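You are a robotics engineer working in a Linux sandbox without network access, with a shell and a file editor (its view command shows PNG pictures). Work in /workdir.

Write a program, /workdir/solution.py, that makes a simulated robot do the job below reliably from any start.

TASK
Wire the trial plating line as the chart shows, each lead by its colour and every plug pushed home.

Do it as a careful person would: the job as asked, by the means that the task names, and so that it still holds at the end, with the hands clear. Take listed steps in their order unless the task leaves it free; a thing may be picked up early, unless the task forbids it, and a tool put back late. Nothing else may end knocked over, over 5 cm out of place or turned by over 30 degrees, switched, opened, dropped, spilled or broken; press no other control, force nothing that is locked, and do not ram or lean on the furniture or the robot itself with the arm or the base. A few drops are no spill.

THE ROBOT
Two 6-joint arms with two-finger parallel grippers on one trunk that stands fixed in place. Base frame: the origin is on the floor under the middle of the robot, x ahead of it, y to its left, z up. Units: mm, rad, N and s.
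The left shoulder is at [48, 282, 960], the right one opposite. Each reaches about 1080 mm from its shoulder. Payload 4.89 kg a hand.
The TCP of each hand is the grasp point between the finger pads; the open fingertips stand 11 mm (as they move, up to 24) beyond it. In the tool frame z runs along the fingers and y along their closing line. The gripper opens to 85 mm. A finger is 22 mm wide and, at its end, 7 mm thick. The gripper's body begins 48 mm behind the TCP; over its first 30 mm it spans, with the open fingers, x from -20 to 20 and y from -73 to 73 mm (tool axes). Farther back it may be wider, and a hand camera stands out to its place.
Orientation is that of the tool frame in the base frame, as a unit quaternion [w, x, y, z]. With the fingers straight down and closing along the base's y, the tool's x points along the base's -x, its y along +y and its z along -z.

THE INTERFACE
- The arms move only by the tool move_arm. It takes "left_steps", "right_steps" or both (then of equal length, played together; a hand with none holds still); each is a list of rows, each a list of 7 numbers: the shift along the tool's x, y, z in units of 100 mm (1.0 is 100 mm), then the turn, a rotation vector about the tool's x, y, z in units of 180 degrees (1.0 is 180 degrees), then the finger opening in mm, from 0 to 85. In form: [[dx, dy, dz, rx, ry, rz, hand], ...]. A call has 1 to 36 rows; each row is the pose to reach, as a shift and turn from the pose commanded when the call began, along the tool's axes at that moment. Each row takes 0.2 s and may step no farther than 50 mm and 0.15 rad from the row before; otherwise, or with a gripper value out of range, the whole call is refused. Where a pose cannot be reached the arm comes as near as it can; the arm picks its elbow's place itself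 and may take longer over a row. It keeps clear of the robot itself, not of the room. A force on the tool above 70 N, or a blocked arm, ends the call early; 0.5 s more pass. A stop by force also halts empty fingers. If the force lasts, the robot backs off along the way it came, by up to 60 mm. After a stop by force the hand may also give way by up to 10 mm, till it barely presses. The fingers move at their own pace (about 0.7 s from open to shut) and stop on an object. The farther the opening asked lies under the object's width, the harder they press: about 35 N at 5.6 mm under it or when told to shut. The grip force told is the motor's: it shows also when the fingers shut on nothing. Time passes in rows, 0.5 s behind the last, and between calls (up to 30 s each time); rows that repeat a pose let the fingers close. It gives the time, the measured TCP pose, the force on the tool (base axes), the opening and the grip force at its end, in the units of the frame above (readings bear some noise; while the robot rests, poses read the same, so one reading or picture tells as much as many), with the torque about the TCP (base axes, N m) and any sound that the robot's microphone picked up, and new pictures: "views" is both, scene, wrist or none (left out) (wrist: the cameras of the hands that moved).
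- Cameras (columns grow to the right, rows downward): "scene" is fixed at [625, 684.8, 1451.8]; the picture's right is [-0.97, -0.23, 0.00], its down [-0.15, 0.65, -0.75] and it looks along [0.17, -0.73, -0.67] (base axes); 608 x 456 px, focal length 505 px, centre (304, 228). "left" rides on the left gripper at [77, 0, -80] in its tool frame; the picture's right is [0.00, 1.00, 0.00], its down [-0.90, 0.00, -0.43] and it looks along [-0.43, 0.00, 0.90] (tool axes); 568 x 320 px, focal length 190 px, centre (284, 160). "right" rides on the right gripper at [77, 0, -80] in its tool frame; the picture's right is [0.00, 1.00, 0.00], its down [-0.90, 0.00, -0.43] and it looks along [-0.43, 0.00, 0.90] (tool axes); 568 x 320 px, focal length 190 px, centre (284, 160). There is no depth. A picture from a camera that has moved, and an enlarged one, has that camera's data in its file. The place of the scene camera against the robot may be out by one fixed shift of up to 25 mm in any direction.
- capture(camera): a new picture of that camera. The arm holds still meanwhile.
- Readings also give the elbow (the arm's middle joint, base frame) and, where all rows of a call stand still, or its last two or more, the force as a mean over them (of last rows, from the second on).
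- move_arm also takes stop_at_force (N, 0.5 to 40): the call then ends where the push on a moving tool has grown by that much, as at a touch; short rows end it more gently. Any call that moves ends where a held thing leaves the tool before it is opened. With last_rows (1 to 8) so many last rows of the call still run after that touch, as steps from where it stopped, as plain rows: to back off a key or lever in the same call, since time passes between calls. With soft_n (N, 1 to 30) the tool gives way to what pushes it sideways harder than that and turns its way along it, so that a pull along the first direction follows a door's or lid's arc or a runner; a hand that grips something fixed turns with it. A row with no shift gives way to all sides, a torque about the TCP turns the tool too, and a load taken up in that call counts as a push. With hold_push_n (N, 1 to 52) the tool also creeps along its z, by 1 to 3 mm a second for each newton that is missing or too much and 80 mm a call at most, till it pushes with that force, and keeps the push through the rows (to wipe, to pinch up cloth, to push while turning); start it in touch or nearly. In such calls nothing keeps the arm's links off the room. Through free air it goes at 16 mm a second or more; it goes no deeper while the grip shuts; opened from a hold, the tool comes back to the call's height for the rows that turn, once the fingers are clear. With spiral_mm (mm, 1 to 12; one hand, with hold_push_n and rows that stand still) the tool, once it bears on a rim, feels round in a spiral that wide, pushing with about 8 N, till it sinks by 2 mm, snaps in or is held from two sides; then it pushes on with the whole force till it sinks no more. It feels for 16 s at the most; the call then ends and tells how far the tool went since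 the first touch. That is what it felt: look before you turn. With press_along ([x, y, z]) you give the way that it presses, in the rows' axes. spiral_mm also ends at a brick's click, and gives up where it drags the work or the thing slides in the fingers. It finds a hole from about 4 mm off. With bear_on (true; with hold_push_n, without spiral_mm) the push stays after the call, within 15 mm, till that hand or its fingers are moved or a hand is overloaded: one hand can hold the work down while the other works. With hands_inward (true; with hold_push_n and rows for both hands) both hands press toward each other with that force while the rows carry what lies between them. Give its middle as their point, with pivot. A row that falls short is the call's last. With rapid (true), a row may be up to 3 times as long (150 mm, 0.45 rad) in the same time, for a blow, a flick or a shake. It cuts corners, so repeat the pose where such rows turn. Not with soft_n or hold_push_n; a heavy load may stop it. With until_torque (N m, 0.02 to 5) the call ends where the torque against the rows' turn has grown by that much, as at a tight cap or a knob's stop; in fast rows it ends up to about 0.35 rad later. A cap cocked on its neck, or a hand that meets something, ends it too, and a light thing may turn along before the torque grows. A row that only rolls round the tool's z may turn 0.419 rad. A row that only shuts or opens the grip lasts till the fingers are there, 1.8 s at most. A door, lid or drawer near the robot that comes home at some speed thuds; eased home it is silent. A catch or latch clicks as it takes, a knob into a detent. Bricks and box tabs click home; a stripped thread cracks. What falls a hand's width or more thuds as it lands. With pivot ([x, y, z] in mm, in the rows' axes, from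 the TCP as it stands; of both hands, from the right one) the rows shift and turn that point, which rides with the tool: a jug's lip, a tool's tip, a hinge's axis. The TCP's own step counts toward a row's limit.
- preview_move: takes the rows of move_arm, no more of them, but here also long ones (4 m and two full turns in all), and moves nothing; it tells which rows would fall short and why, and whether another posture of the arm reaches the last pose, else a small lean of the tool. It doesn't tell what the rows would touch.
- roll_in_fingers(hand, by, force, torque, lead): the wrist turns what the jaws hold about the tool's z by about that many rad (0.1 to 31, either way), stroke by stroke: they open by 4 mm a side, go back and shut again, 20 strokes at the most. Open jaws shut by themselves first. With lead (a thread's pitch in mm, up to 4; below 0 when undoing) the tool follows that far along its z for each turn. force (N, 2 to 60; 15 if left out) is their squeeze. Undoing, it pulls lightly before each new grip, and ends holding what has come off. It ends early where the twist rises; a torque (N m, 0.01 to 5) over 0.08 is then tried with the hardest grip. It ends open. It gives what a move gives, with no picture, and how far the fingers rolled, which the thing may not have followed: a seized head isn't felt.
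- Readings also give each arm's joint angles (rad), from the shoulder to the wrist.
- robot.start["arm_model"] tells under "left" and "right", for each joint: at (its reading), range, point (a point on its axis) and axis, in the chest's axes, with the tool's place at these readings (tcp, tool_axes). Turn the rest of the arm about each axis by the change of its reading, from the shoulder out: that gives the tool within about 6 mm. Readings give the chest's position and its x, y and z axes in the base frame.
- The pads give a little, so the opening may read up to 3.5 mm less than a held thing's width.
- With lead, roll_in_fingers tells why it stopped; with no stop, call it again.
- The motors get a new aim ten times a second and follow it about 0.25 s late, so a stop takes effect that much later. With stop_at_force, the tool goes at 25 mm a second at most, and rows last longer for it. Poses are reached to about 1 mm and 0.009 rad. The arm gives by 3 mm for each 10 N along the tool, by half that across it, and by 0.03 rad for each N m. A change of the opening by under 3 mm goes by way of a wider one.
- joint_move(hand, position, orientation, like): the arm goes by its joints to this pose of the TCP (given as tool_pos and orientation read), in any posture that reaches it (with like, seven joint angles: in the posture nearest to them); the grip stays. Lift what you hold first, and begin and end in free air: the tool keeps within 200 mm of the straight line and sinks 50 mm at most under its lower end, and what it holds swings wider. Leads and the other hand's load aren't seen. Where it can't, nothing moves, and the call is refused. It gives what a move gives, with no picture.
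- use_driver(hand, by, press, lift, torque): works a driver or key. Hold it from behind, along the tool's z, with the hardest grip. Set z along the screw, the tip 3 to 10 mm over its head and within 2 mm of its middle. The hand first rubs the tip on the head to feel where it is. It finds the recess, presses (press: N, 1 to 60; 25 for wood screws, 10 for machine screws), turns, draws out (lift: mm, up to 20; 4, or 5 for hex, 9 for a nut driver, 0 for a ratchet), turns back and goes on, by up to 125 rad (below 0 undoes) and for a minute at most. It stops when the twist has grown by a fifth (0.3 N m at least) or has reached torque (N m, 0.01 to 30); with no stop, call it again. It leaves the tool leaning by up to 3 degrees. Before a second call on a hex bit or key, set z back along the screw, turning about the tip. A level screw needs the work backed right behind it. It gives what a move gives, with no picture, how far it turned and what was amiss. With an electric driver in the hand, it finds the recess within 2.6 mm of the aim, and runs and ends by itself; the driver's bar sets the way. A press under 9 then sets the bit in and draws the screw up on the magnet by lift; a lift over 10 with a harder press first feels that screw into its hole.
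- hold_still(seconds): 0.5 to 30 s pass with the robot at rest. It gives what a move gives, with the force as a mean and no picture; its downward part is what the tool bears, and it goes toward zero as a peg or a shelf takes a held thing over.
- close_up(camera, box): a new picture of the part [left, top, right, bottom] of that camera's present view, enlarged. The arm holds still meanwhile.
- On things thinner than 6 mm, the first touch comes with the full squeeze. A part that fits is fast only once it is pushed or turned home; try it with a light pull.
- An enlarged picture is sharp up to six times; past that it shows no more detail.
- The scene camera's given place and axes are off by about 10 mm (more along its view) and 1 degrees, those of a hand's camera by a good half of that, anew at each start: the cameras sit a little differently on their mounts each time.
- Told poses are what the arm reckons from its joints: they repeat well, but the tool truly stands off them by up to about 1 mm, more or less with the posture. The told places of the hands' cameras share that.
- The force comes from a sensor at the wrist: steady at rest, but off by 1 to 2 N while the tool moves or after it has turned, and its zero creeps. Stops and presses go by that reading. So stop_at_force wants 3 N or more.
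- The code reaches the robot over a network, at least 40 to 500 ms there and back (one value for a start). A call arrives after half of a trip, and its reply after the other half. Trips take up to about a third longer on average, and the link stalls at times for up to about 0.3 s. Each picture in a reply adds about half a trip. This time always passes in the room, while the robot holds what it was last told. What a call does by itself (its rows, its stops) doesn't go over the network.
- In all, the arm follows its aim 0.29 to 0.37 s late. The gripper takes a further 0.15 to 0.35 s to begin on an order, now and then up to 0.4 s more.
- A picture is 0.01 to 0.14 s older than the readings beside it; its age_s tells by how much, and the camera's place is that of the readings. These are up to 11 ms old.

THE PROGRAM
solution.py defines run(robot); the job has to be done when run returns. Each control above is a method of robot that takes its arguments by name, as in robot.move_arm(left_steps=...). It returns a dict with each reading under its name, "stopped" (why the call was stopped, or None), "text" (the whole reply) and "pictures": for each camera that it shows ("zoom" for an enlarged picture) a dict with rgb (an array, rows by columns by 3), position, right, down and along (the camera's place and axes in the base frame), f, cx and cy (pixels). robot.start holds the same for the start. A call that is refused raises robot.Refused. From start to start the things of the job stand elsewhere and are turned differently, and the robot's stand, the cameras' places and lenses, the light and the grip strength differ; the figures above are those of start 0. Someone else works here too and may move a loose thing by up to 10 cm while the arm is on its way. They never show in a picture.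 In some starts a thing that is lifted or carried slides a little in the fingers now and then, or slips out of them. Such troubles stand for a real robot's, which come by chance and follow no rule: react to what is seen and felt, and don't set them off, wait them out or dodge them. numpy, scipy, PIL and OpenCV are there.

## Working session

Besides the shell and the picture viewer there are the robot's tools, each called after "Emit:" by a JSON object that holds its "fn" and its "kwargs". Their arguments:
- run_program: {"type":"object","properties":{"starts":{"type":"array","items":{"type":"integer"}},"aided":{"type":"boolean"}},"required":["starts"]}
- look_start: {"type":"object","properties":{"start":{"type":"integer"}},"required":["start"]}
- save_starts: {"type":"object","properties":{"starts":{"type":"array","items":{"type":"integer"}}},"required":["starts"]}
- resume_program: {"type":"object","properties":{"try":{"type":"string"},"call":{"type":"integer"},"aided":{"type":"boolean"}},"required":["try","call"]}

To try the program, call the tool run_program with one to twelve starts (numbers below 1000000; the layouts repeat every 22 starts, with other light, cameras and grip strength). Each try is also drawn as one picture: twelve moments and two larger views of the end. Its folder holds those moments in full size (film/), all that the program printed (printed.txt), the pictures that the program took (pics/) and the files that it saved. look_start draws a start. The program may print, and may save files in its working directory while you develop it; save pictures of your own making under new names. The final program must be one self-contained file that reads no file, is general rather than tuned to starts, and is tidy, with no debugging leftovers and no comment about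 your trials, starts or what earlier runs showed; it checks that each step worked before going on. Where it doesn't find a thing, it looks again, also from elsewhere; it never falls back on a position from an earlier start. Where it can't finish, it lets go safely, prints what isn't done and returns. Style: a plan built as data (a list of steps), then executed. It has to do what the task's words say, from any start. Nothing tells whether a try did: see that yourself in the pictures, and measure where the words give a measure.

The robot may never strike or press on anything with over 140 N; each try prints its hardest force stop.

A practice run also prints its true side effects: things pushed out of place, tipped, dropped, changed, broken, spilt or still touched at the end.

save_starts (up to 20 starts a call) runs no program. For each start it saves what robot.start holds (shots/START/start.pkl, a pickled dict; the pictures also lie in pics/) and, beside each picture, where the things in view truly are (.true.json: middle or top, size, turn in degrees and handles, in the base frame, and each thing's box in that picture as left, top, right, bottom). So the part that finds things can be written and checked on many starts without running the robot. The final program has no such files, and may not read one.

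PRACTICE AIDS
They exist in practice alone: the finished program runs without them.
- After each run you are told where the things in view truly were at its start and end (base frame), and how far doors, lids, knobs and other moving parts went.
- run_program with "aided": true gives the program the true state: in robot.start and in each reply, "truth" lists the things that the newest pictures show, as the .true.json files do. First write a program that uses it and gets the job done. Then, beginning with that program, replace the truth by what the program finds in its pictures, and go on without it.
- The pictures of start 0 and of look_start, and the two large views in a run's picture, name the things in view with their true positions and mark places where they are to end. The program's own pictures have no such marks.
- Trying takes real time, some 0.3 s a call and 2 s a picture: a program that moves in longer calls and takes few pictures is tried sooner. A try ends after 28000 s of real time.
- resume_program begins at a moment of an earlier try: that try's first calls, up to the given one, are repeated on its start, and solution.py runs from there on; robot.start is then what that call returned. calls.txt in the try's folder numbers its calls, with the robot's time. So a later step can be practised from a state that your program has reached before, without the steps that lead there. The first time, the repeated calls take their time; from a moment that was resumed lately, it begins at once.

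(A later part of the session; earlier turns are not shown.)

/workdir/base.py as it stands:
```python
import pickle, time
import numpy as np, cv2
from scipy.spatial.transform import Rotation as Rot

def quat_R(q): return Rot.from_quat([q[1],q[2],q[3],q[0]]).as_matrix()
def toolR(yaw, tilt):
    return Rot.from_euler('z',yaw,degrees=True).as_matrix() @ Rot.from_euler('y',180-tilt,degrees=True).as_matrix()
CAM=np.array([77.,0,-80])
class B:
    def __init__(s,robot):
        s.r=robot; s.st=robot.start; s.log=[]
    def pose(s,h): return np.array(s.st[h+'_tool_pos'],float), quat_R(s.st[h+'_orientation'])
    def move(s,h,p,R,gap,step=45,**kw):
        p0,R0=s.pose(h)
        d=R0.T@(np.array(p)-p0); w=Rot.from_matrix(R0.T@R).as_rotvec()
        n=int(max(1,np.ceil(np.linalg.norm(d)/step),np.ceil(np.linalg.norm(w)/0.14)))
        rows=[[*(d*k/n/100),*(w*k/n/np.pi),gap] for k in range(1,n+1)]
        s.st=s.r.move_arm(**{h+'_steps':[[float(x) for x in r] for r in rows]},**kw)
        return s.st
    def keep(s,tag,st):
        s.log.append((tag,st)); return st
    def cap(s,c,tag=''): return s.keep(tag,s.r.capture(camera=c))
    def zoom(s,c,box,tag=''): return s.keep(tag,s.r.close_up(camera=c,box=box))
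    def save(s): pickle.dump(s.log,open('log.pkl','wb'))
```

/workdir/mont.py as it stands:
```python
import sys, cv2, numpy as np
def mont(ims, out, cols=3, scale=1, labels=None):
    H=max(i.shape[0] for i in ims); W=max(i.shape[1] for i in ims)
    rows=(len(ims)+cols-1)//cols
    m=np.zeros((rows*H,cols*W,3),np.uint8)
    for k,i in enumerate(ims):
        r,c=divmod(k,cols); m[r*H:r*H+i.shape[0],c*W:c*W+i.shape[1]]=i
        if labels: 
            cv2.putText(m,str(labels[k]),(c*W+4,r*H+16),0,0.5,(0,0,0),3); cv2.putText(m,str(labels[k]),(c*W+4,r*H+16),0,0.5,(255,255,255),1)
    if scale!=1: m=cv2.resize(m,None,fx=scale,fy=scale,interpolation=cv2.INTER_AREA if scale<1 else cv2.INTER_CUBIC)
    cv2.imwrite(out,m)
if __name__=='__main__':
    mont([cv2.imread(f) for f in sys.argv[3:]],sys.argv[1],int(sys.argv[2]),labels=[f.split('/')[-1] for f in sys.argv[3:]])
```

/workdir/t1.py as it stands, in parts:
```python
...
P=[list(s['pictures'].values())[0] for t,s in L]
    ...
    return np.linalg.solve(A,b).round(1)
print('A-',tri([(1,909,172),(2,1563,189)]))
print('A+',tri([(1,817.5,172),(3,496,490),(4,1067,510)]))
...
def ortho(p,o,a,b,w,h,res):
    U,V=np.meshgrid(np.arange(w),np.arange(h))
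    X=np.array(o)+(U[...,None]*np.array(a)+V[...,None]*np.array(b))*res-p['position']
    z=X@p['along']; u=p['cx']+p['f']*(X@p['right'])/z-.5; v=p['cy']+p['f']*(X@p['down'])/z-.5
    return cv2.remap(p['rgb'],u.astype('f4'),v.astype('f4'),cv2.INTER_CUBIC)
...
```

View /workdir/v/a.png

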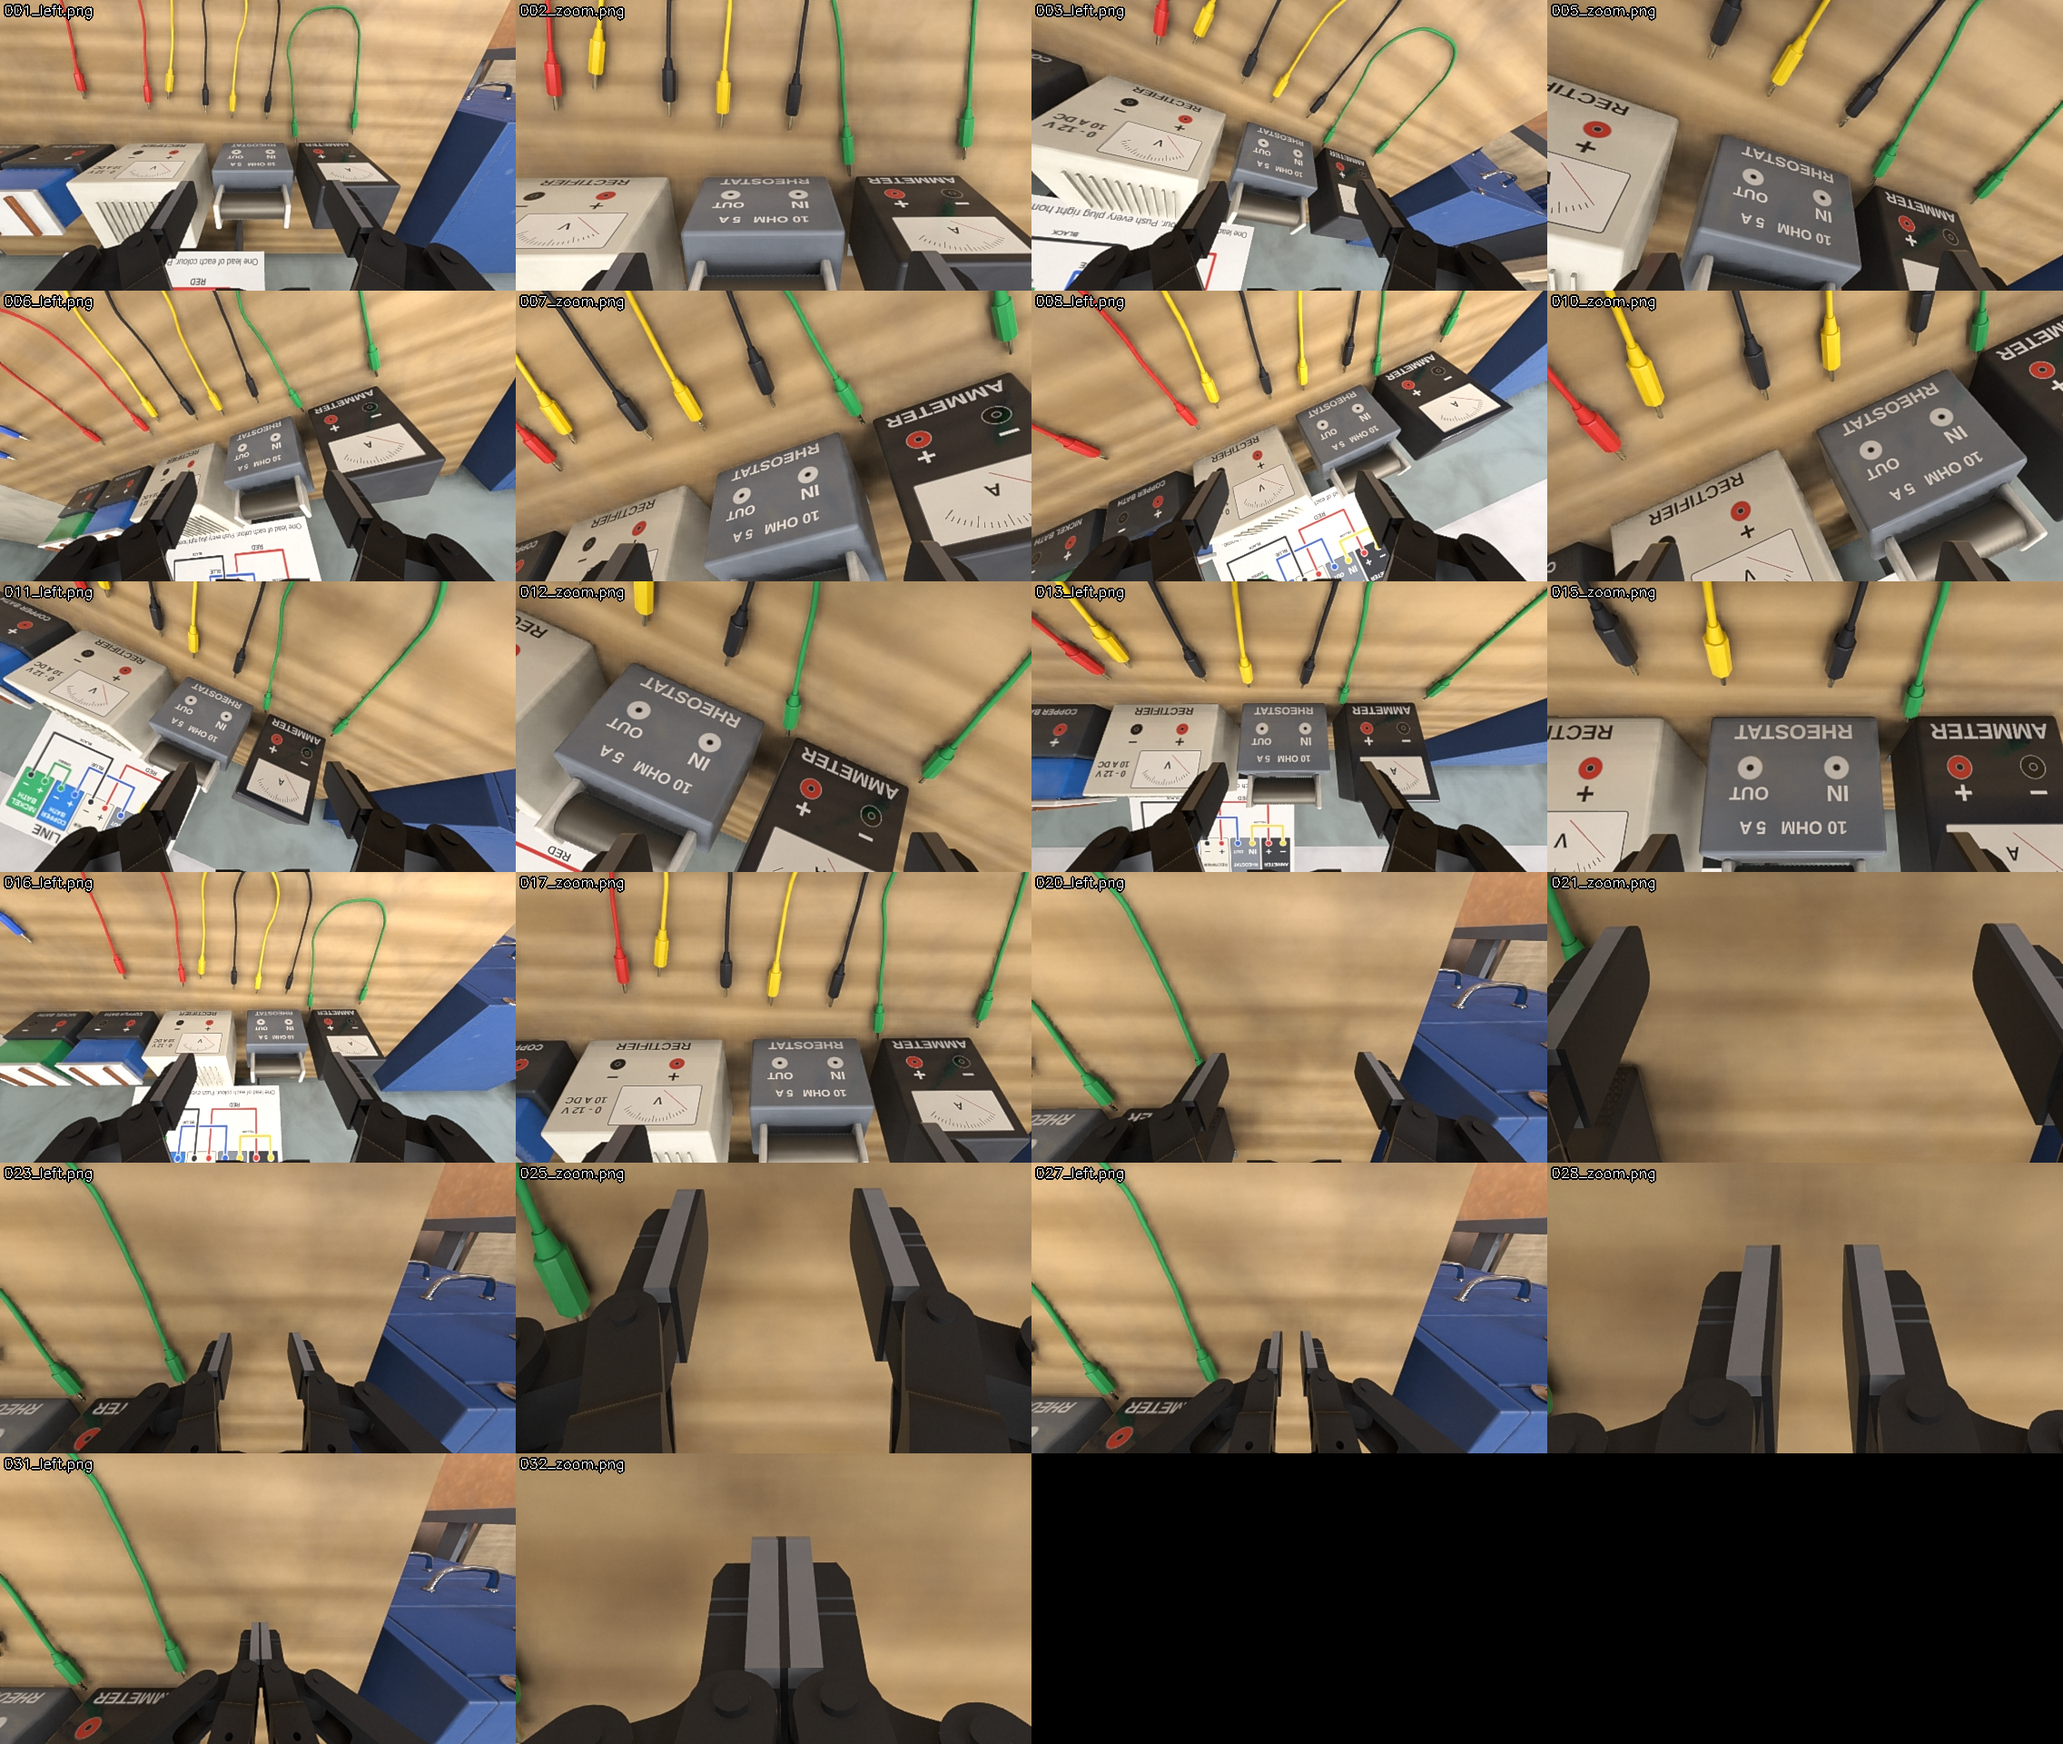

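```bash
cd /workdir; cat > t2.py <<'EOF'
import pickle, numpy as np, cv2, sys, time
from base import *
from scipy.optimize import least_squares
np.set_printoptions(suppress=True,precision=3,linewidth=200)
def load(run):
    L=pickle.load(open(f'runs/{run}/log.pkl','rb'))
    V=[]
    for t,s in L:
        if t.startswith('view'): h=t.split()[1]; p=dict(s['pictures'][h]); last=s; k=len(V)
        elif t.startswith('z '): p=dict(s['pictures']['zoom'])
        else: continue
        p['h']=h; p['k']=k
        R=np.array([p['right'],p['down'],p['along']]).T
        p['R']=Rot.from_matrix(R).as_matrix()
        Rt=quat_R(last[h+'_orientation'])
        p['rel']=Rt.T@(p['position']-last[h+'_tool_pos'])
        V.append(p)
    return V
sift=cv2.SIFT_create(1500,contrastThreshold=0.03,enable_precise_upscale=True)
for run in sys.argv[1:]:
    V=load(run)
    print(np.array([p['rel'] for p in V]).T.round(1))
    for p in V:
        kp,d=sift.detectAndCompute(cv2.cvtColor(p['rgb'],cv2.COLOR_RGB2GRAY),None)
        p['uv']=np.array([k.pt for k in kp]); p['d']=d; p['sz']=np.array([k.size for k in kp])
        p['n']=(p['uv']+.5-[p['cx'],p['cy']])/p['f']
    M=[]
    bf=cv2.BFMatcher()
    for i,a in enumerate(V):
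        for j,b in enumerate(V[:i]):
            if a['k']==b['k']: continue
            for m,n in bf.knnMatch(a['d'],b['d'],2):
                if m.distance<.75*n.distance and a['sz'][m.queryIdx]<12 and b['sz'][m.trainIdx]<12: M.append([i,j,*a['n'][m.queryIdx],*b['n'][m.trainIdx]])
    M=np.array(M); I=M[:,0].astype(int); J=M[:,1].astype(int)
    Rs=np.array([p['R'] for p in V]); Os=np.array([p['position'] for p in V]); H=np.array([p['h']=='right' for p in V]).astype(int); F=np.array([p['f'] for p in V])
    def res(x,n,sel):
        x=x.reshape(2,n); X=np.zeros((2,10)); X[:,:n]=x
        R=Rs@Rot.from_rotvec(np.radians(X[:,3:6])).as_matrix()[H]; O=Os+np.einsum('nij,nj->ni',Rs,X[H,:3])
        def rays(I,uv):
            h=H[I]; uv=(uv+X[h,8:10]/190)*(1+X[h,6]/100)[:,None]; uv=uv*(1+X[h,7]/100*(uv**2).sum(1))[:,None]
            d=np.einsum('nij,nj->ni',R[I],np.c_[uv,np.ones(len(uv))]); return O[I],d/np.linalg.norm(d,axis=1)[:,None]
        o1,d1=rays(I[sel],M[sel,2:4]); o2,d2=rays(J[sel],M[sel,4:6])
        b=o2-o1; n1=np.cross(b,d1); n2=np.cross(b,d2)
        return (n1*d2).sum(1)/np.sqrt((n1**2).sum(1)/F[J[sel]]**2+(n2**2).sum(1)/F[I[sel]]**2)
    sel=abs(res(np.zeros(12),6,slice(None)))<12
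    for n in (6,7,8,10):
        x=least_squares(res,np.zeros(2*n),args=(n,sel),loss='cauchy',f_scale=1).x
        s2=abs(res(x,n,slice(None)))<2
        r=least_squares(res,x,args=(n,s2),loss='cauchy',f_scale=.4)
        print(run,n,sel.sum(),s2.sum(),np.median(abs(r.fun)).round(3)); print(r.x.reshape(2,n))
EOF
python3 t2.py 004_start0 004_start5 004_start13
```

```text
[[ 77.3  77.3  77.2  77.2  77.3  77.5  77.5  77.9  77.   76.8  77.3  77.6  77.3  77.   78.5  78.7  78.8  78.8  78.1  77.8  78.2  78.1  78.5  78.7  78.2  78.2  78.9  78.9]
 [  0.3   0.2   0.1   0.1  -0.1   0.1  -0.    0.    0.4   0.6   0.4   0.9  -0.2   0.1  -0.4   0.4  -0.1  -0.2  -0.9  -1.2  -1.3  -1.2   0.1   0.2  -0.6  -1.1  -0.7  -0.7]
 [-80.  -80.  -80.  -80.  -79.9 -79.6 -80.4 -80.  -80.2 -80.3 -80.2 -79.8 -79.9 -79.5 -79.1 -78.6 -80.1 -80.4 -79.9 -79.9 -80.7 -80.4 -80.5 -80.4 -80.6 -80.7 -79.9 -79.9]]
004_start0 6 7338 5592 0.227
[[-0.85   1.024  0.33   0.032 -0.159  0.462]
 [ 1.762  2.194 10.701 -1.54  -0.364  0.016]]
004_start0 7 7338 5643 0.218
[[-1.147  0.62   2.727  0.005 -0.115  0.472  0.63 ]
 [ 1.461  2.008  6.599 -1.561 -0.312 -0.008 -1.467]]
004_start0 8 7338 5646 0.217
[[-1.197  0.628  2.56   0.01  -0.118  0.49   0.566 -0.042]
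 [ 1.424  1.959  6.115 -1.552 -0.302 -0.004 -1.441 -0.34 ]]
004_start0 10 7338 5651 0.215
[[-1.133  0.514  2.304 -0.153 -0.115  0.475  0.408 -0.042 -0.012 -0.572]
 [ 1.411  1.766  7.219 -1.212 -0.271 -0.004 -1.02  -0.283 -0.118  1.306]]
[[ 77.   77.2  77.2  77.3  76.4  76.4  76.6  76.5  76.7  76.6  77.2  77.4  76.8  76.9  75.3  75.6  76.5  76.1  75.   75.1  75.6  75.7  76.5  76.4  76.3  76.3  75.7  75.7]
 [ -0.7  -0.4  -0.7  -0.7  -0.4  -0.4  -0.6  -0.5  -0.5  -0.4  -0.2  -0.2  -0.1  -0.1  -1.5  -1.8  -1.5  -1.5  -0.7  -0.8  -1.   -1.   -1.2  -1.   -1.2  -1.6  -1.2  -1.2]
 [-79.9 -79.4 -79.8 -79.9 -79.9 -80.  -80.1 -80.1 -79.8 -79.8 -79.7 -79.6 -80.  -79.9 -78.9 -78.6 -78.9 -79.  -79.  -79.1 -79.  -78.9 -78.3 -78.4 -78.5 -78.4 -78.9 -78.9]]
004_start5 6 5837 4571 0.181
[[ 0.728 -1.84   6.989  0.012  0.06  -0.257]
 [ 0.405 -1.371 -7.207  0.276  0.114 -0.199]]
004_start5 7 5837 4585 0.186
[[ 0.774 -1.805  6.558  0.017  0.05  -0.253 -0.149]
 [ 0.507 -1.402 -6.119  0.279  0.099 -0.192  0.401]]
004_start5 8 5837 4589 0.184
[[ 0.834 -1.714  6.227  0.024  0.036 -0.252 -0.175 -0.179]
 [ 0.474 -1.316 -6.416  0.285  0.106 -0.195  0.328 -0.114]]
004_start5 10 5837 4592 0.186
[[ 0.801 -1.72   6.188 -0.015 -0.002 -0.257 -0.197 -0.22   0.161 -0.139]
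 [ 0.39  -1.397 -5.837  0.529  0.017 -0.195  0.547  0.008  0.363  0.861]]
[[ 77.4  77.7  77.4  77.5  76.6  76.6  76.6  76.5  77.2  77.2  77.   76.8  76.9  76.9  76.7  77.1  77.6  77.5  76.3  76.   76.4  76.5  77.8  78.2  77.3  77.3  77.1  77.3]
 [ -0.4  -0.3  -0.4  -0.3  -0.5  -0.5  -0.5  -0.6  -0.4   0.   -0.4  -0.2  -0.5  -0.5  -1.8  -1.9  -1.4  -1.5  -1.1  -1.1  -2.   -2.   -1.7  -1.6  -1.9  -2.1  -1.7  -1.8]
 [-80.  -79.8 -79.9 -79.9 -80.  -80.1 -80.2 -80.3 -79.8 -79.8 -79.9 -80.  -80.1 -80.1 -79.5 -79.2 -79.6 -79.6 -78.9 -79.  -79.5 -79.4 -78.9 -79.1 -79.4 -79.4 -79.2 -79.2]]
004_start13 6 6668 5293 0.195
[[  0.312  -0.129   1.484   0.158  -0.07    0.174]
 [ -4.475   0.547 -10.07    0.477   0.236   0.779]]
004_start13 7 6668 5298 0.196
[[ 0.322 -0.118  0.956  0.157 -0.074  0.178 -0.17 ]
 [-4.165  0.709 -8.046  0.519  0.184  0.788  0.789]]
004_start13 8 6668 5297 0.194
[[ 0.317 -0.082  1.1    0.157 -0.067  0.168 -0.113  0.06 ]
 [-3.746  0.794 -6.685  0.522  0.107  0.787  1.05   0.417]]
004_start13 10 6668 5310 0.203
[[ 0.146  0.102  1.343  0.206 -0.08   0.171  0.038  0.048  0.137  0.105]
 [-1.773  0.692 -4.373  0.595  0.236  0.787  1.821  0.246 -1.68   0.387]]
```

```bash
cd /workdir; sed -e "s|        V.append(p)|        p['position']=last[h+'_tool_pos']+Rt@CAM; V.append(p)|" -e "s/for n in (6,7,8,10)/for n in (6,7,8)/" -e "/p\['rel'\] for/d" t2.py > t2b.py; python3 t2b.py 004_start0 004_start5 004_start13
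cat > kin.py <<'EOF'
import pickle, numpy as np
from base import *
def margin(h,p,R):
    sg=1 if h=='left' else -1
    w=p-242*R[:,2]-np.array([60,420*sg,960.])
    r=np.hypot(w[0],w[1]); 
    a=np.arctan2(w[1],w[0])+sg*np.arcsin(134/r)
    n=np.array([-np.sin(a),np.cos(a),0]); e=np.array([np.cos(a),np.sin(a),0])
    k=np.cross(R[:,2],n); k/=np.linalg.norm(k)
    q=w-100*k
    return 817-np.hypot(q@e,q[2])
if __name__=='__main__':
    s=pickle.load(open('shots/0/start.pkl','rb'))
    print(margin('left',np.array(s['left_tool_pos']),quat_R(s['left_orientation'])), 817-np.hypot(np.hypot(413.6-60,383.2-420),409))
    for tilt in (0,20,30):
      for yaw in (-90,-40,0,40,90):
        print(tilt,yaw,[ (x,min([y for y in range(-600,600,10) if margin('left',np.array([x,y,765.]),toolR(yaw,tilt))>15] or [999])) for x in (650,700,750,800,850,900,950)])
EOF
python3 kin.py
```

```text
004_start0 6 7346 5598 0.286
[[-1.131  1.218  0.018  0.097 -0.211  0.365]
 [ 1.345  2.08  10.178 -1.448 -0.335 -0.032]]
004_start0 7 7346 5630 0.283
[[-1.5    0.555  1.241  0.046 -0.146  0.367  0.121]
 [ 1.047  1.408  5.68  -1.527 -0.282 -0.055 -1.719]]
004_start0 8 7346 5634 0.282
[[-1.397  0.982  0.414  0.091 -0.193  0.406  0.084 -0.354]
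 [ 1.045  1.625  4.861 -1.482 -0.266 -0.033 -1.727 -0.485]]
004_start5 6 5834 4572 0.222
[[ 0.934 -2.01   6.67  -0.028  0.084 -0.373]
 [ 0.228 -0.663 -6.031  0.252  0.118 -0.248]]
004_start5 7 5834 4584 0.226
[[ 0.982 -2.052  6.011 -0.032  0.073 -0.371 -0.265]
 [ 0.257 -0.733 -5.772  0.247  0.114 -0.246  0.092]]
004_start5 8 5834 4584 0.226
[[ 1.001 -2.03   5.918 -0.03   0.069 -0.371 -0.277 -0.037]
 [ 0.253 -0.718 -5.87   0.247  0.114 -0.247  0.069 -0.044]]
004_start13 6 6672 5284 0.238
[[ 1.29   0.196  2.143  0.16  -0.109  0.117]
 [-5.087  0.949 -9.748  0.546  0.309  0.75 ]]
004_start13 7 6672 5299 0.24
[[ 1.299  0.18   1.313  0.158 -0.111  0.118 -0.298]
 [-4.88   1.075 -8.634  0.574  0.272  0.749  0.412]]
004_start13 8 6672 5308 0.241
[[ 1.281  0.081  1.621  0.146 -0.101  0.109 -0.279  0.152]
 [-4.687  0.988 -7.843  0.561  0.237  0.75   0.571  0.201]]
275.16441851700074 275.0883835900913
0 -90 [(650, -270), (700, -220), (750, -170), (800, -110), (850, -30), (900, 70), (950, 230)]
0 -40 [(650, -270), (700, -220), (750, -170), (800, -110), (850, -30), (900, 70), (950, 230)]
0 0 [(650, -270), (700, -220), (750, -170), (800, -110), (850, -30), (900, 70), (950, 230)]
0 40 [(650, -270), (700, -220), (750, -170), (800, -110), (850, -30), (900, 70), (950, 230)]
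0 90 [(650, -270), (700, -220), (750, -170), (800, -110), (850, -30), (900, 70), (950, 230)]
20 -90 [(650, -350), (700, -300), (750, -250), (800, -190), (850, -110), (900, -10), (950, 150)]
20 -40 [(650, -370), (700, -330), (750, -280), (800, -230), (850, -170), (900, -100), (950, 0)]
20 0 [(650, -330), (700, -290), (750, -250), (800, -200), (850, -140), (900, -70), (950, 10)]
20 40 [(650, -270), (700, -230), (750, -180), (800, -130), (850, -70), (900, 0), (950, 100)]
20 90 [(650, -180), (700, -140), (750, -80), (800, -20), (850, 60), (900, 160), (950, 310)]
30 -90 [(650, -380), (700, -340), (750, -290), (800, -220), (850, -150), (900, -50), (950, 110)]
30 -40 [(650, -400), (700, -360), (750, -320), (800, -280), (850, -220), (900, -150), (950, -70)]
30 0 [(650, -350), (700, -320), (750, -280), (800, -230), (850, -180), (900, -120), (950, -40)]
30 40 [(650, -260), (700, -230), (750, -190), (800, -140), (850, -80), (900, -20), (950, 70)]
30 90 [(650, -140), (700, -90), (750, -40), (800, 20), (850, 100), (900, 190), (950, 350)]
```

```bash
cd /workdir; cat > t3.py <<'EOF'
import pickle, numpy as np, cv2
from base import *
exec(open('t1.py').read().split("print('A-'")[0].replace("print(","(") )
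def cal(p,x):
    R=np.array([p['right'],p['down'],p['along']]).T
    p['position']=p['position']+R@x[:3]; R=R@Rot.from_rotvec(np.radians(x[3:])).as_matrix(); p['right'],p['down'],p['along']=R.T
for k,p in enumerate(P): cal(p,np.array([-0.85,1.024,0.33,0.032,-0.159,0.462] if k<6 else [1.762,2.194,10.701,-1.54,-0.364,0.016]))
exec("print('A-'"+open('t1.py').read().split("print('A-'")[1].split('ims=')[0])
ims=[]
for k,c,yaw in ((1,[858,355],9),(1,[876,236],9),(3,[876,236],9)):
    a=np.array([np.cos(np.radians(yaw)),np.sin(np.radians(yaw)),0]); b=np.cross(a,[0,0,1])
    im=ortho(P[k],np.array([*c,746.5])-a*50-b*15,a,b,1000,300,.1).copy()
    for x in range(0,1000,50): cv2.line(im,(x,0),(x,30 if x%100 else 60),(0,0,0))
    ims.append(im)
cv2.imwrite('v/a.png',np.vstack(ims)[...,::-1])
EOF
python3 t3.py
```

```text
A- [904.2 332.9 786.6]
A+ [904.8 277.  786.6]
IN [905.4 182.5 785.7]
OUT [904.4 116.9 785.8]
R+ [902.6  -4.8 786.3]
R- [902.1 -74.2 786.6]
R+ [905.5  -4.3 783.2]
R- [903.2 -74.8 784.1]
C+ [ 903.1 -191.8  783.6]
C- [ 903.6 -257.4  782.9]
N+ [ 903.4 -356.7  782.4]
N- [ 903.4 -422.8  782.7]
```

View /workdir/v/a.png

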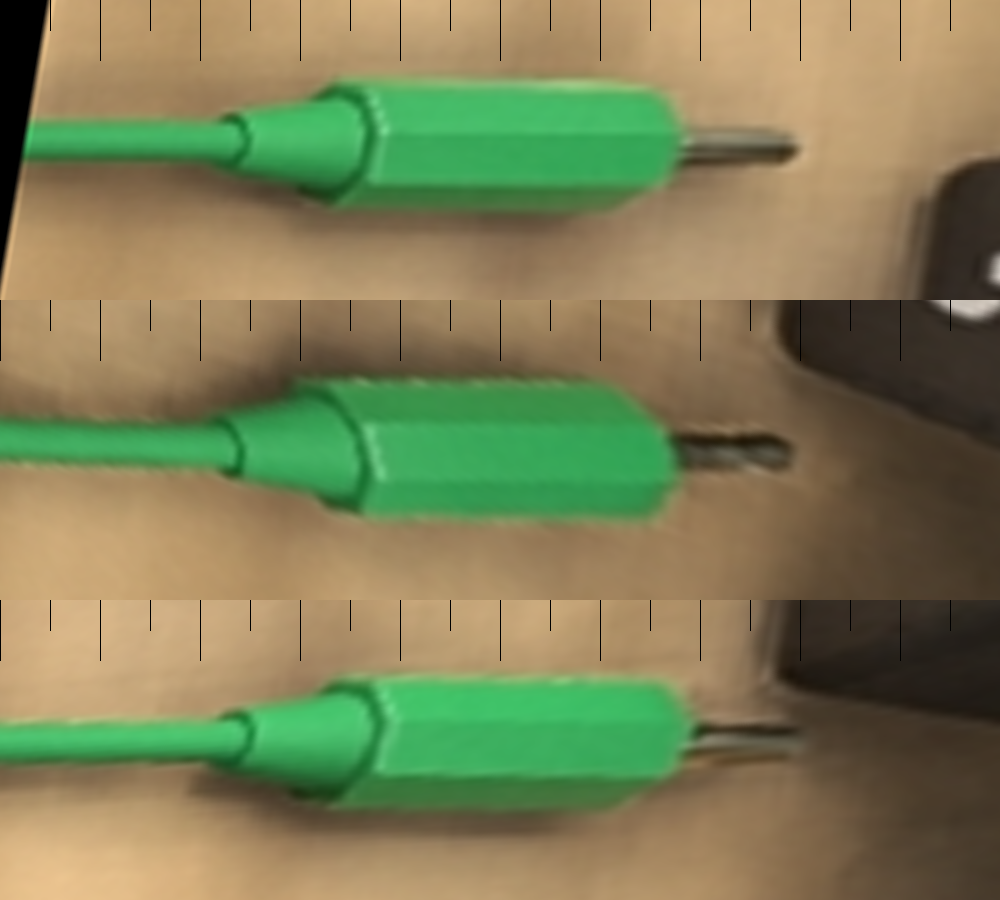

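```bash
cd /workdir; cat >> base.py <<'EOF'
def Rz(a): return Rot.from_euler('z',a,degrees=True).as_matrix()
def show(b,h,tag=''):
    s=b.st; print(tag,s['clock'],s[h+'_tool_pos'],s[h+'_ft_force'],s[h+'_wrist_torque'],s[h+'_finger_gap'],s[h+'_grasp_force'],s['stopped'],{k:v for k,v in s.items() if not k.startswith(('left','right','chest')) and k not in('text','pictures','truth','stopped','clock')})
def plugs(st,c): return [(t['centre'],t['yaw']+90,t['tilt']) for t in st.get('truth',[]) if t['name']==c+' plug']
OFF=np.array([9,0,-20.8])
def at(b,h,c,yaw,gap,tilt=20,**kw): return b.move(h,np.array(c)-Rz(yaw)@OFF,toolR(yaw,tilt),gap,**kw)
def pick(b,h,c,yaw):
    c=np.array([c[0],c[1],746.5])-Rz(yaw)@[3,0,0]
    at(b,h,c+[0,0,50],yaw,26); at(b,h,c+[0,0,8],yaw,26,step=20,views='wrist'); show(b,h,'above')
    at(b,h,c+[0,0,-6],yaw,26,step=1.5,stop_at_force=4); show(b,h,'touch')
    p,R=b.pose(h); b.move(h,p+[0,0,1.5],R,26); show(b,h,'up')
    b.st=b.r.move_arm(**{h+'_steps':[[0,0,0,0,0,0,0]]*2}); show(b,h,'shut')
    b.zoom(h,[204,150,364,240])
    at(b,h,c+[0,0,38.5],yaw,0,step=15,views='both'); show(b,h,'lifted')
    b.zoom(h,[236,175,332,229])
    return c
EOF
cat base.py > solution.py; cat >> solution.py <<'EOF'
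def run(robot):
    b=B(robot); h='right'
    pick(b,h,[803,-49],-10); print(plugs(b.st,'red'))
    S=np.array([903.5,-4.5,785])
    at(b,h,S-[31+12,0,0],0,0,step=15); at(b,h,S-[31+8,0,0],0,0,views='both'); show(b,h,'front'); print(plugs(b.st,'red'))
    b.zoom(h,[236,175,332,229])
    for k in range(3):
        at(b,h,S-[12,0,0],0,0,step=1,stop_at_force=5); show(b,h,'in')
        st=b.zoom(h,[236,175,332,229]);print(plugs(st,'red'))
    p,R=b.pose(h)
    b.st=robot.move_arm(right_steps=[[0,0,0,0,0,0,0]]*3,hold_push_n=20,spiral_mm=4,press_along=list(R.T@[1,0,0])); show(b,h,'spiral')
    st=b.zoom(h,[236,175,332,229]);print(plugs(st,'red'))
    b.st=b.r.move_arm(**{h+'_steps':[[0,0,0,0,0,0,30]]*2}); show(b,h,'open')
    p,R=b.pose(h); b.move(h,p+[-20,0,60],R,60,views='both');print(plugs(b.st,'red'))
    b.move(h,[600,-300,1000],R,60)
    h='left'
    c=pick(b,h,[858,355],9)
    at(b,h,[800,355,900],0,0,step=30,views='scene'); show(b,h);print(plugs(b.st,'green'))
    at(b,h,[800,200,1000],0,0,step=30,views='scene'); show(b,h);print(plugs(b.st,'green'))
    at(b,h,[750,200,1100],0,0,step=30,views='scene'); show(b,h);print(plugs(b.st,'green'))
    at(b,h,[750,0,1200],0,0,step=30,views='scene'); show(b,h);print(plugs(b.st,'green'))
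    at(b,h,[750,-100,1000],0,0,step=30,views='scene'); show(b,h);print(plugs(b.st,'green'))
    b.save()
EOF
```

```text
(no output)
```

Emit:
{"fn": "run_program", "kwargs": {"starts": [0], "aided": true}}

```text
start 0: the program ran to its end; ended at 72 s after 35 calls; force stops 0; side effects: green lead a is still touched; picture: runs/005_start0/film.png
truly, at the start (base frame, mm): red lead middle [669.0, -86.0, 743.0]; red plug middle [803.0, -49.0, 746.0], turned -100.0 degrees; red plug middle [782.0, -167.0, 746.0], turned -100.0 degrees; yellow lead middle [680.0, 81.0, 744.0]; yellow plug middle [821.0, 110.0, 746.0], turned -97.0 degrees; yellow plug middle [784.0, -4.0, 746.0], turned -107.0 degrees; blue lead middle [592.0, -386.0, 738.0]; blue plug middle [704.0, -305.0, 746.0], turned -80.0 degrees; blue plug middle [726.0, -421.0, 746.0], turned -80.0 degrees; green lead middle [743.0, 277.0, 743.0]; green plug middle [858.0, 355.0, 746.0], turned -81.0 degrees; green plug middle [876.0, 236.0, 746.0], turned -81.0 degrees; black lead middle [692.0, 133.0, 743.0]; black plug middle [824.0, 178.0, 746.0], turned -97.0 degrees; black plug middle [810.0, 59.0, 746.0], turned -97.0 degrees
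truly, at the end (base frame, mm): red lead middle [730.0, -39.0, 753.0]; red plug middle [893.0, -5.0, 785.0], turned -90.0 degrees; red plug middle [783.0, -172.0, 747.0], turned -123.0 degrees; yellow lead middle [680.0, 81.0, 744.0]; yellow plug middle [821.0, 110.0, 746.0], turned -97.0 degrees; yellow plug middle [784.0, -4.0, 747.0], turned -107.0 degrees; blue lead middle [592.0, -386.0, 738.0]; blue plug middle [704.0, -305.0, 746.0], turned -80.0 degrees; blue plug middle [726.0, -421.0, 746.0], turned -80.0 degrees; green lead middle [673.0, 1.0, 876.0]; green plug middle [755.0, -99.0, 1000.0], turned -90.0 degrees; green plug middle [663.0, -53.0, 747.0], turned 175.0 degrees; black lead middle [692.0, 133.0, 743.0]; black plug middle [824.0, 178.0, 747.0], turned -92.0 degrees; black plug middle [810.0, 59.0, 746.0], turned -97.0 degrees
was asked; the commanded pose now lies on the row's line, as far along as the tool got {'stopped in row 4 (right hand)': "the force on the tool changed by as much as was asked; the commanded pose now lies on the row's line, as far along as the tool got"}
[([887.0, -5.0, 785.0], 0.0, 90), ([782.0, -170.0, 747.0], -18.0, 90)]
spiral 35.6 [882.3, -4.4, 805.3] [-0.7, -0.8, 0.1] [0.07, 0.08, 0.02] 12.7 35.2 stopped in row 3 (right hand): it sank and bears again, or is held from two sides; the commanded pose is now the measured one {'the right tool went since the first touch': [6.9, 0.4, 0.1], 'heard': 'snap', 'stopped in row 3 (right hand)': 'it sank and bears again, or is held from two sides; the commanded pose is now the measured one'}
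[([893.0, -5.0, 785.0], 0.0, 90), ([783.0, -170.0, 747.0], -21.0, 90)]
open 38.3 [882.2, -4.4, 805.3] [0.6, 0.1, 0.7] [0.0, 0.1, -0.01] 30.5 0.1 None {}
[([893.0, -5.0, 785.0], 0.0, 91), ([783.0, -170.0, 747.0], -21.0, 90)]
above 48.9 [846.8, 353.2, 775.0] [0.7, 0.5, -0.4] [-0.05, 0.08, -0.01] 26.5 0.1 None {}
touch 52.0 [847.0, 353.3, 766.1] [0.2, 0.2, 1.2] [-0.02, 0.05, -0.02] 26.5 0.0 stopped in row 10 (left hand): the force on the tool changed by as much as was asked; the commanded pose now lies on the row's line, as far along as the tool got {'stopped in row 10 (left hand)': "the force on the tool changed by as much as was asked; the commanded pose now lies on the row's line, as far along as the tool got"}
up 53.2 [845.9, 353.1, 767.4] [0.0, -0.5, -0.7] [0.07, -0.04, 0.01] 26.5 0.1 None {}
shut 55.2 [845.9, 353.1, 767.3] [0.1, -0.5, 0.0] [0.06, 0.02, 0.0] 12.7 34.8 None {}
lifted 57.4 [846.1, 353.2, 805.9] [-0.4, 0.1, -1.1] [-0.01, -0.08, -0.02] 12.7 34.9 None {}
 60.5 [790.3, 355.6, 920.8] [0.4, -0.5, 0.1] [0.07, 0.06, 0.01] 12.7 34.5 None {}
[([803.0, 355.0, 900.0], 0.0, 91), ([876.0, 233.0, 747.0], 5.0, 90)]
 63.2 [790.8, 199.6, 1021.1] [1.1, -1.0, -0.7] [0.12, 0.13, 0.03] 12.7 35.3 None {}
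[([803.0, 200.0, 1000.0], 0.0, 90), ([877.0, 225.0, 747.0], 190.0, 90)]
 65.4 [741.0, 200.5, 1121.1] [-0.6, -0.7, 0.0] [0.09, -0.07, 0.01] 12.7 35.2 None {}
[([753.0, 200.0, 1100.0], 0.0, 90), ([850.0, 216.0, 749.0], 199.0, 74)]
 69.0 [741.3, -0.2, 1220.1] [0.3, 0.3, 0.3] [-0.03, 0.07, -0.03] 12.7 35.1 None {}
[([753.0, 0.0, 1199.0], -1.0, 90), ([737.0, 138.0, 801.0], 174.0, 21)]
 72.0 [742.4, -99.0, 1020.2] [0.2, -0.1, -0.6] [0.0, 0.01, -0.02] 12.7 34.8 None {}
[([755.0, -99.0, 1000.0], 0.0, 91), ([663.0, -53.0, 747.0], 265.0, 89)]
```

```bash
cd /workdir; cat runs/005_start0/printed.txt; python3 mont.py v/a.png 3 $(ls runs/005_start0/pics/*.png | grep -v 000_ | grep -v scene|head -12);  python3 mont.py v/b.png 3 $(ls runs/005_start0/pics/*.png | grep scene)
```

```text
above 4.7 [790.6, -47.9, 775.4] [0.5, -0.7, -0.3] [0.12, 0.08, 0.06] 26.5 0.1 None {}
touch 7.6 [791.1, -47.1, 765.4] [0.0, 0.5, -0.2] [-0.02, -0.03, -0.01] 26.5 0.0 stopped in row 9 (right hand): the force on the tool changed by as much as was asked; the commanded pose now lies on the row's line, as far along as the tool got {'stopped in row 9 (right hand)': "the force on the tool changed by as much as was asked; the commanded pose now lies on the row's line, as far along as the tool got"}
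up 8.8 [791.1, -47.2, 766.6] [-0.1, 0.4, -0.7] [-0.03, -0.05, -0.02] 26.5 0.0 None {}
shut 10.9 [791.2, -47.1, 766.6] [-0.2, -0.1, -0.3] [0.02, -0.04, 0.01] 12.7 34.9 None {}
lifted 13.1 [791.6, -46.9, 806.6] [0.2, 0.2, -1.1] [-0.03, -0.02, -0.02] 12.7 34.8 None {}
[([803.0, -49.0, 787.0], -10.0, 90), ([782.0, -168.0, 747.0], -10.0, 90)]
front 17.4 [854.9, -4.4, 806.4] [-0.1, 0.1, -0.4] [0.01, -0.04, -0.02] 12.7 34.4 None {}
[([867.0, -5.0, 786.0], 0.0, 90), ([782.0, -169.0, 747.0], -15.0, 90)]
in 23.1 [871.4, -5.1, 805.1] [2.5, 1.2, -1.9] [-0.03, -0.01, 0.02] 12.7 34.7 stopped in row 19 (right hand): the force on the tool changed by as much as was asked; the commanded pose now lies on the row's line, as far along as the tool got {'stopped in row 19 (right hand)': "the force on the tool changed by as much as was asked; the commanded pose now lies on the row's line, as far along as the tool got"}
[([883.0, -5.0, 785.0], 0.0, 90), ([782.0, -170.0, 747.0], -18.0, 90)]
in 26.2 [874.7, -5.0, 805.1] [0.5, -0.1, -0.7] [-0.01, -0.03, -0.01] 12.7 34.4 stopped in row 7 (right hand): the force on the tool changed by as much as was asked; the commanded pose now lies on the row's line, as far along as the tool got {'stopped in row 7 (right hand)': "the force on the tool changed by as much as was asked; the commanded pose now lies on the row's line, as far along as the tool got"}
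[([887.0, -5.0, 785.0], 0.0, 90), ([782.0, -170.0, 747.0], -18.0, 90)]
in 28.6 [875.0, -4.9, 805.2] [0.5, -0.1, -0.4] [0.02, -0.04, -0.01] 12.7 34.7 stopped in row 4 (right hand): the force on the tool changed by as much as was asked; the commanded pose now lies on the row's line, as far along as the tool got {'stopped in row 4 (right hand)': "the force on the tool changed by as much as was asked; the commanded pose now lies on the row's line, as far along as the tool got"}
[([887.0, -5.0, 785.0], 0.0, 90), ([782.0, -170.0, 747.0], -18.0, 90)]
spiral 35.6 [882.3, -4.4, 805.3] [-0.7, -0.8, 0.1] [0.07, 0.08, 0.02] 12.7 35.2 stopped in row 3 (right hand): it sank and bears again, or is held from two sides; the commanded pose is now the measured one {'the right tool went since the first touch': [6.9, 0.4, 0.1], 'heard': 'snap', 'stopped in row 3 (right hand)': 'it sank and bears again, or is held from two sides; the commanded pose is now the measured one'}
[([893.0, -5.0, 785.0], 0.0, 90), ([783.0, -170.0, 747.0], -21.0, 90)]
open 38.3 [882.2, -4.4, 805.3] [0.6, 0.1, 0.7] [0.0, 0.1, -0.01] 30.5 0.1 None {}
[([893.0, -5.0, 785.0], 0.0, 91), ([783.0, -170.0, 747.0], -21.0, 90)]
above 48.9 [846.8, 353.2, 775.0] [0.7, 0.5, -0.4] [-0.05, 0.08, -0.01] 26.5 0.1 None {}
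touch 52.0 [847.0, 353.3, 766.1] [0.2, 0.2, 1.2] [-0.02, 0.05, -0.02] 26.5 0.0 stopped in row 10 (left hand): the force on the tool changed by as much as was asked; the commanded pose now lies on the row's line, as far along as the tool got {'stopped in row 10 (left hand)': "the force on the tool changed by as much as was asked; the commanded pose now lies on the row's line, as far along as the tool got"}
up 53.2 [845.9, 353.1, 767.4] [0.0, -0.5, -0.7] [0.07, -0.04, 0.01] 26.5 0.1 None {}
shut 55.2 [845.9, 353.1, 767.3] [0.1, -0.5, 0.0] [0.06, 0.02, 0.0] 12.7 34.8 None {}
lifted 57.4 [846.1, 353.2, 805.9] [-0.4, 0.1, -1.1] [-0.01, -0.08, -0.02] 12.7 34.9 None {}
 60.5 [790.3, 355.6, 920.8] [0.4, -0.5, 0.1] [0.07, 0.06, 0.01] 12.7 34.5 None {}
[([803.0, 355.0, 900.0], 0.0, 91), ([876.0, 233.0, 747.0], 5.0, 90)]
 63.2 [790.8, 199.6, 1021.1] [1.1, -1.0, -0.7] [0.12, 0.13, 0.03] 12.7 35.3 None {}
[([803.0, 200.0, 1000.0], 0.0, 90), ([877.0, 225.0, 747.0], 190.0, 90)]
 65.4 [741.0, 200.5, 1121.1] [-0.6, -0.7, 0.0] [0.09, -0.07, 0.01] 12.7 35.2 None {}
[([753.0, 200.0, 1100.0], 0.0, 90), ([850.0, 216.0, 749.0], 199.0, 74)]
 69.0 [741.3, -0.2, 1220.1] [0.3, 0.3, 0.3] [-0.03, 0.07, -0.03] 12.7 35.1 None {}
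[([753.0, 0.0, 1199.0], -1.0, 90), ([737.0, 138.0, 801.0], 174.0, 21)]
 72.0 [742.4, -99.0, 1020.2] [0.2, -0.1, -0.6] [0.0, 0.01, -0.02] 12.7 34.8 None {}
[([755.0, -99.0, 1000.0], 0.0, 91), ([663.0, -53.0, 747.0], 265.0, 89)]
```

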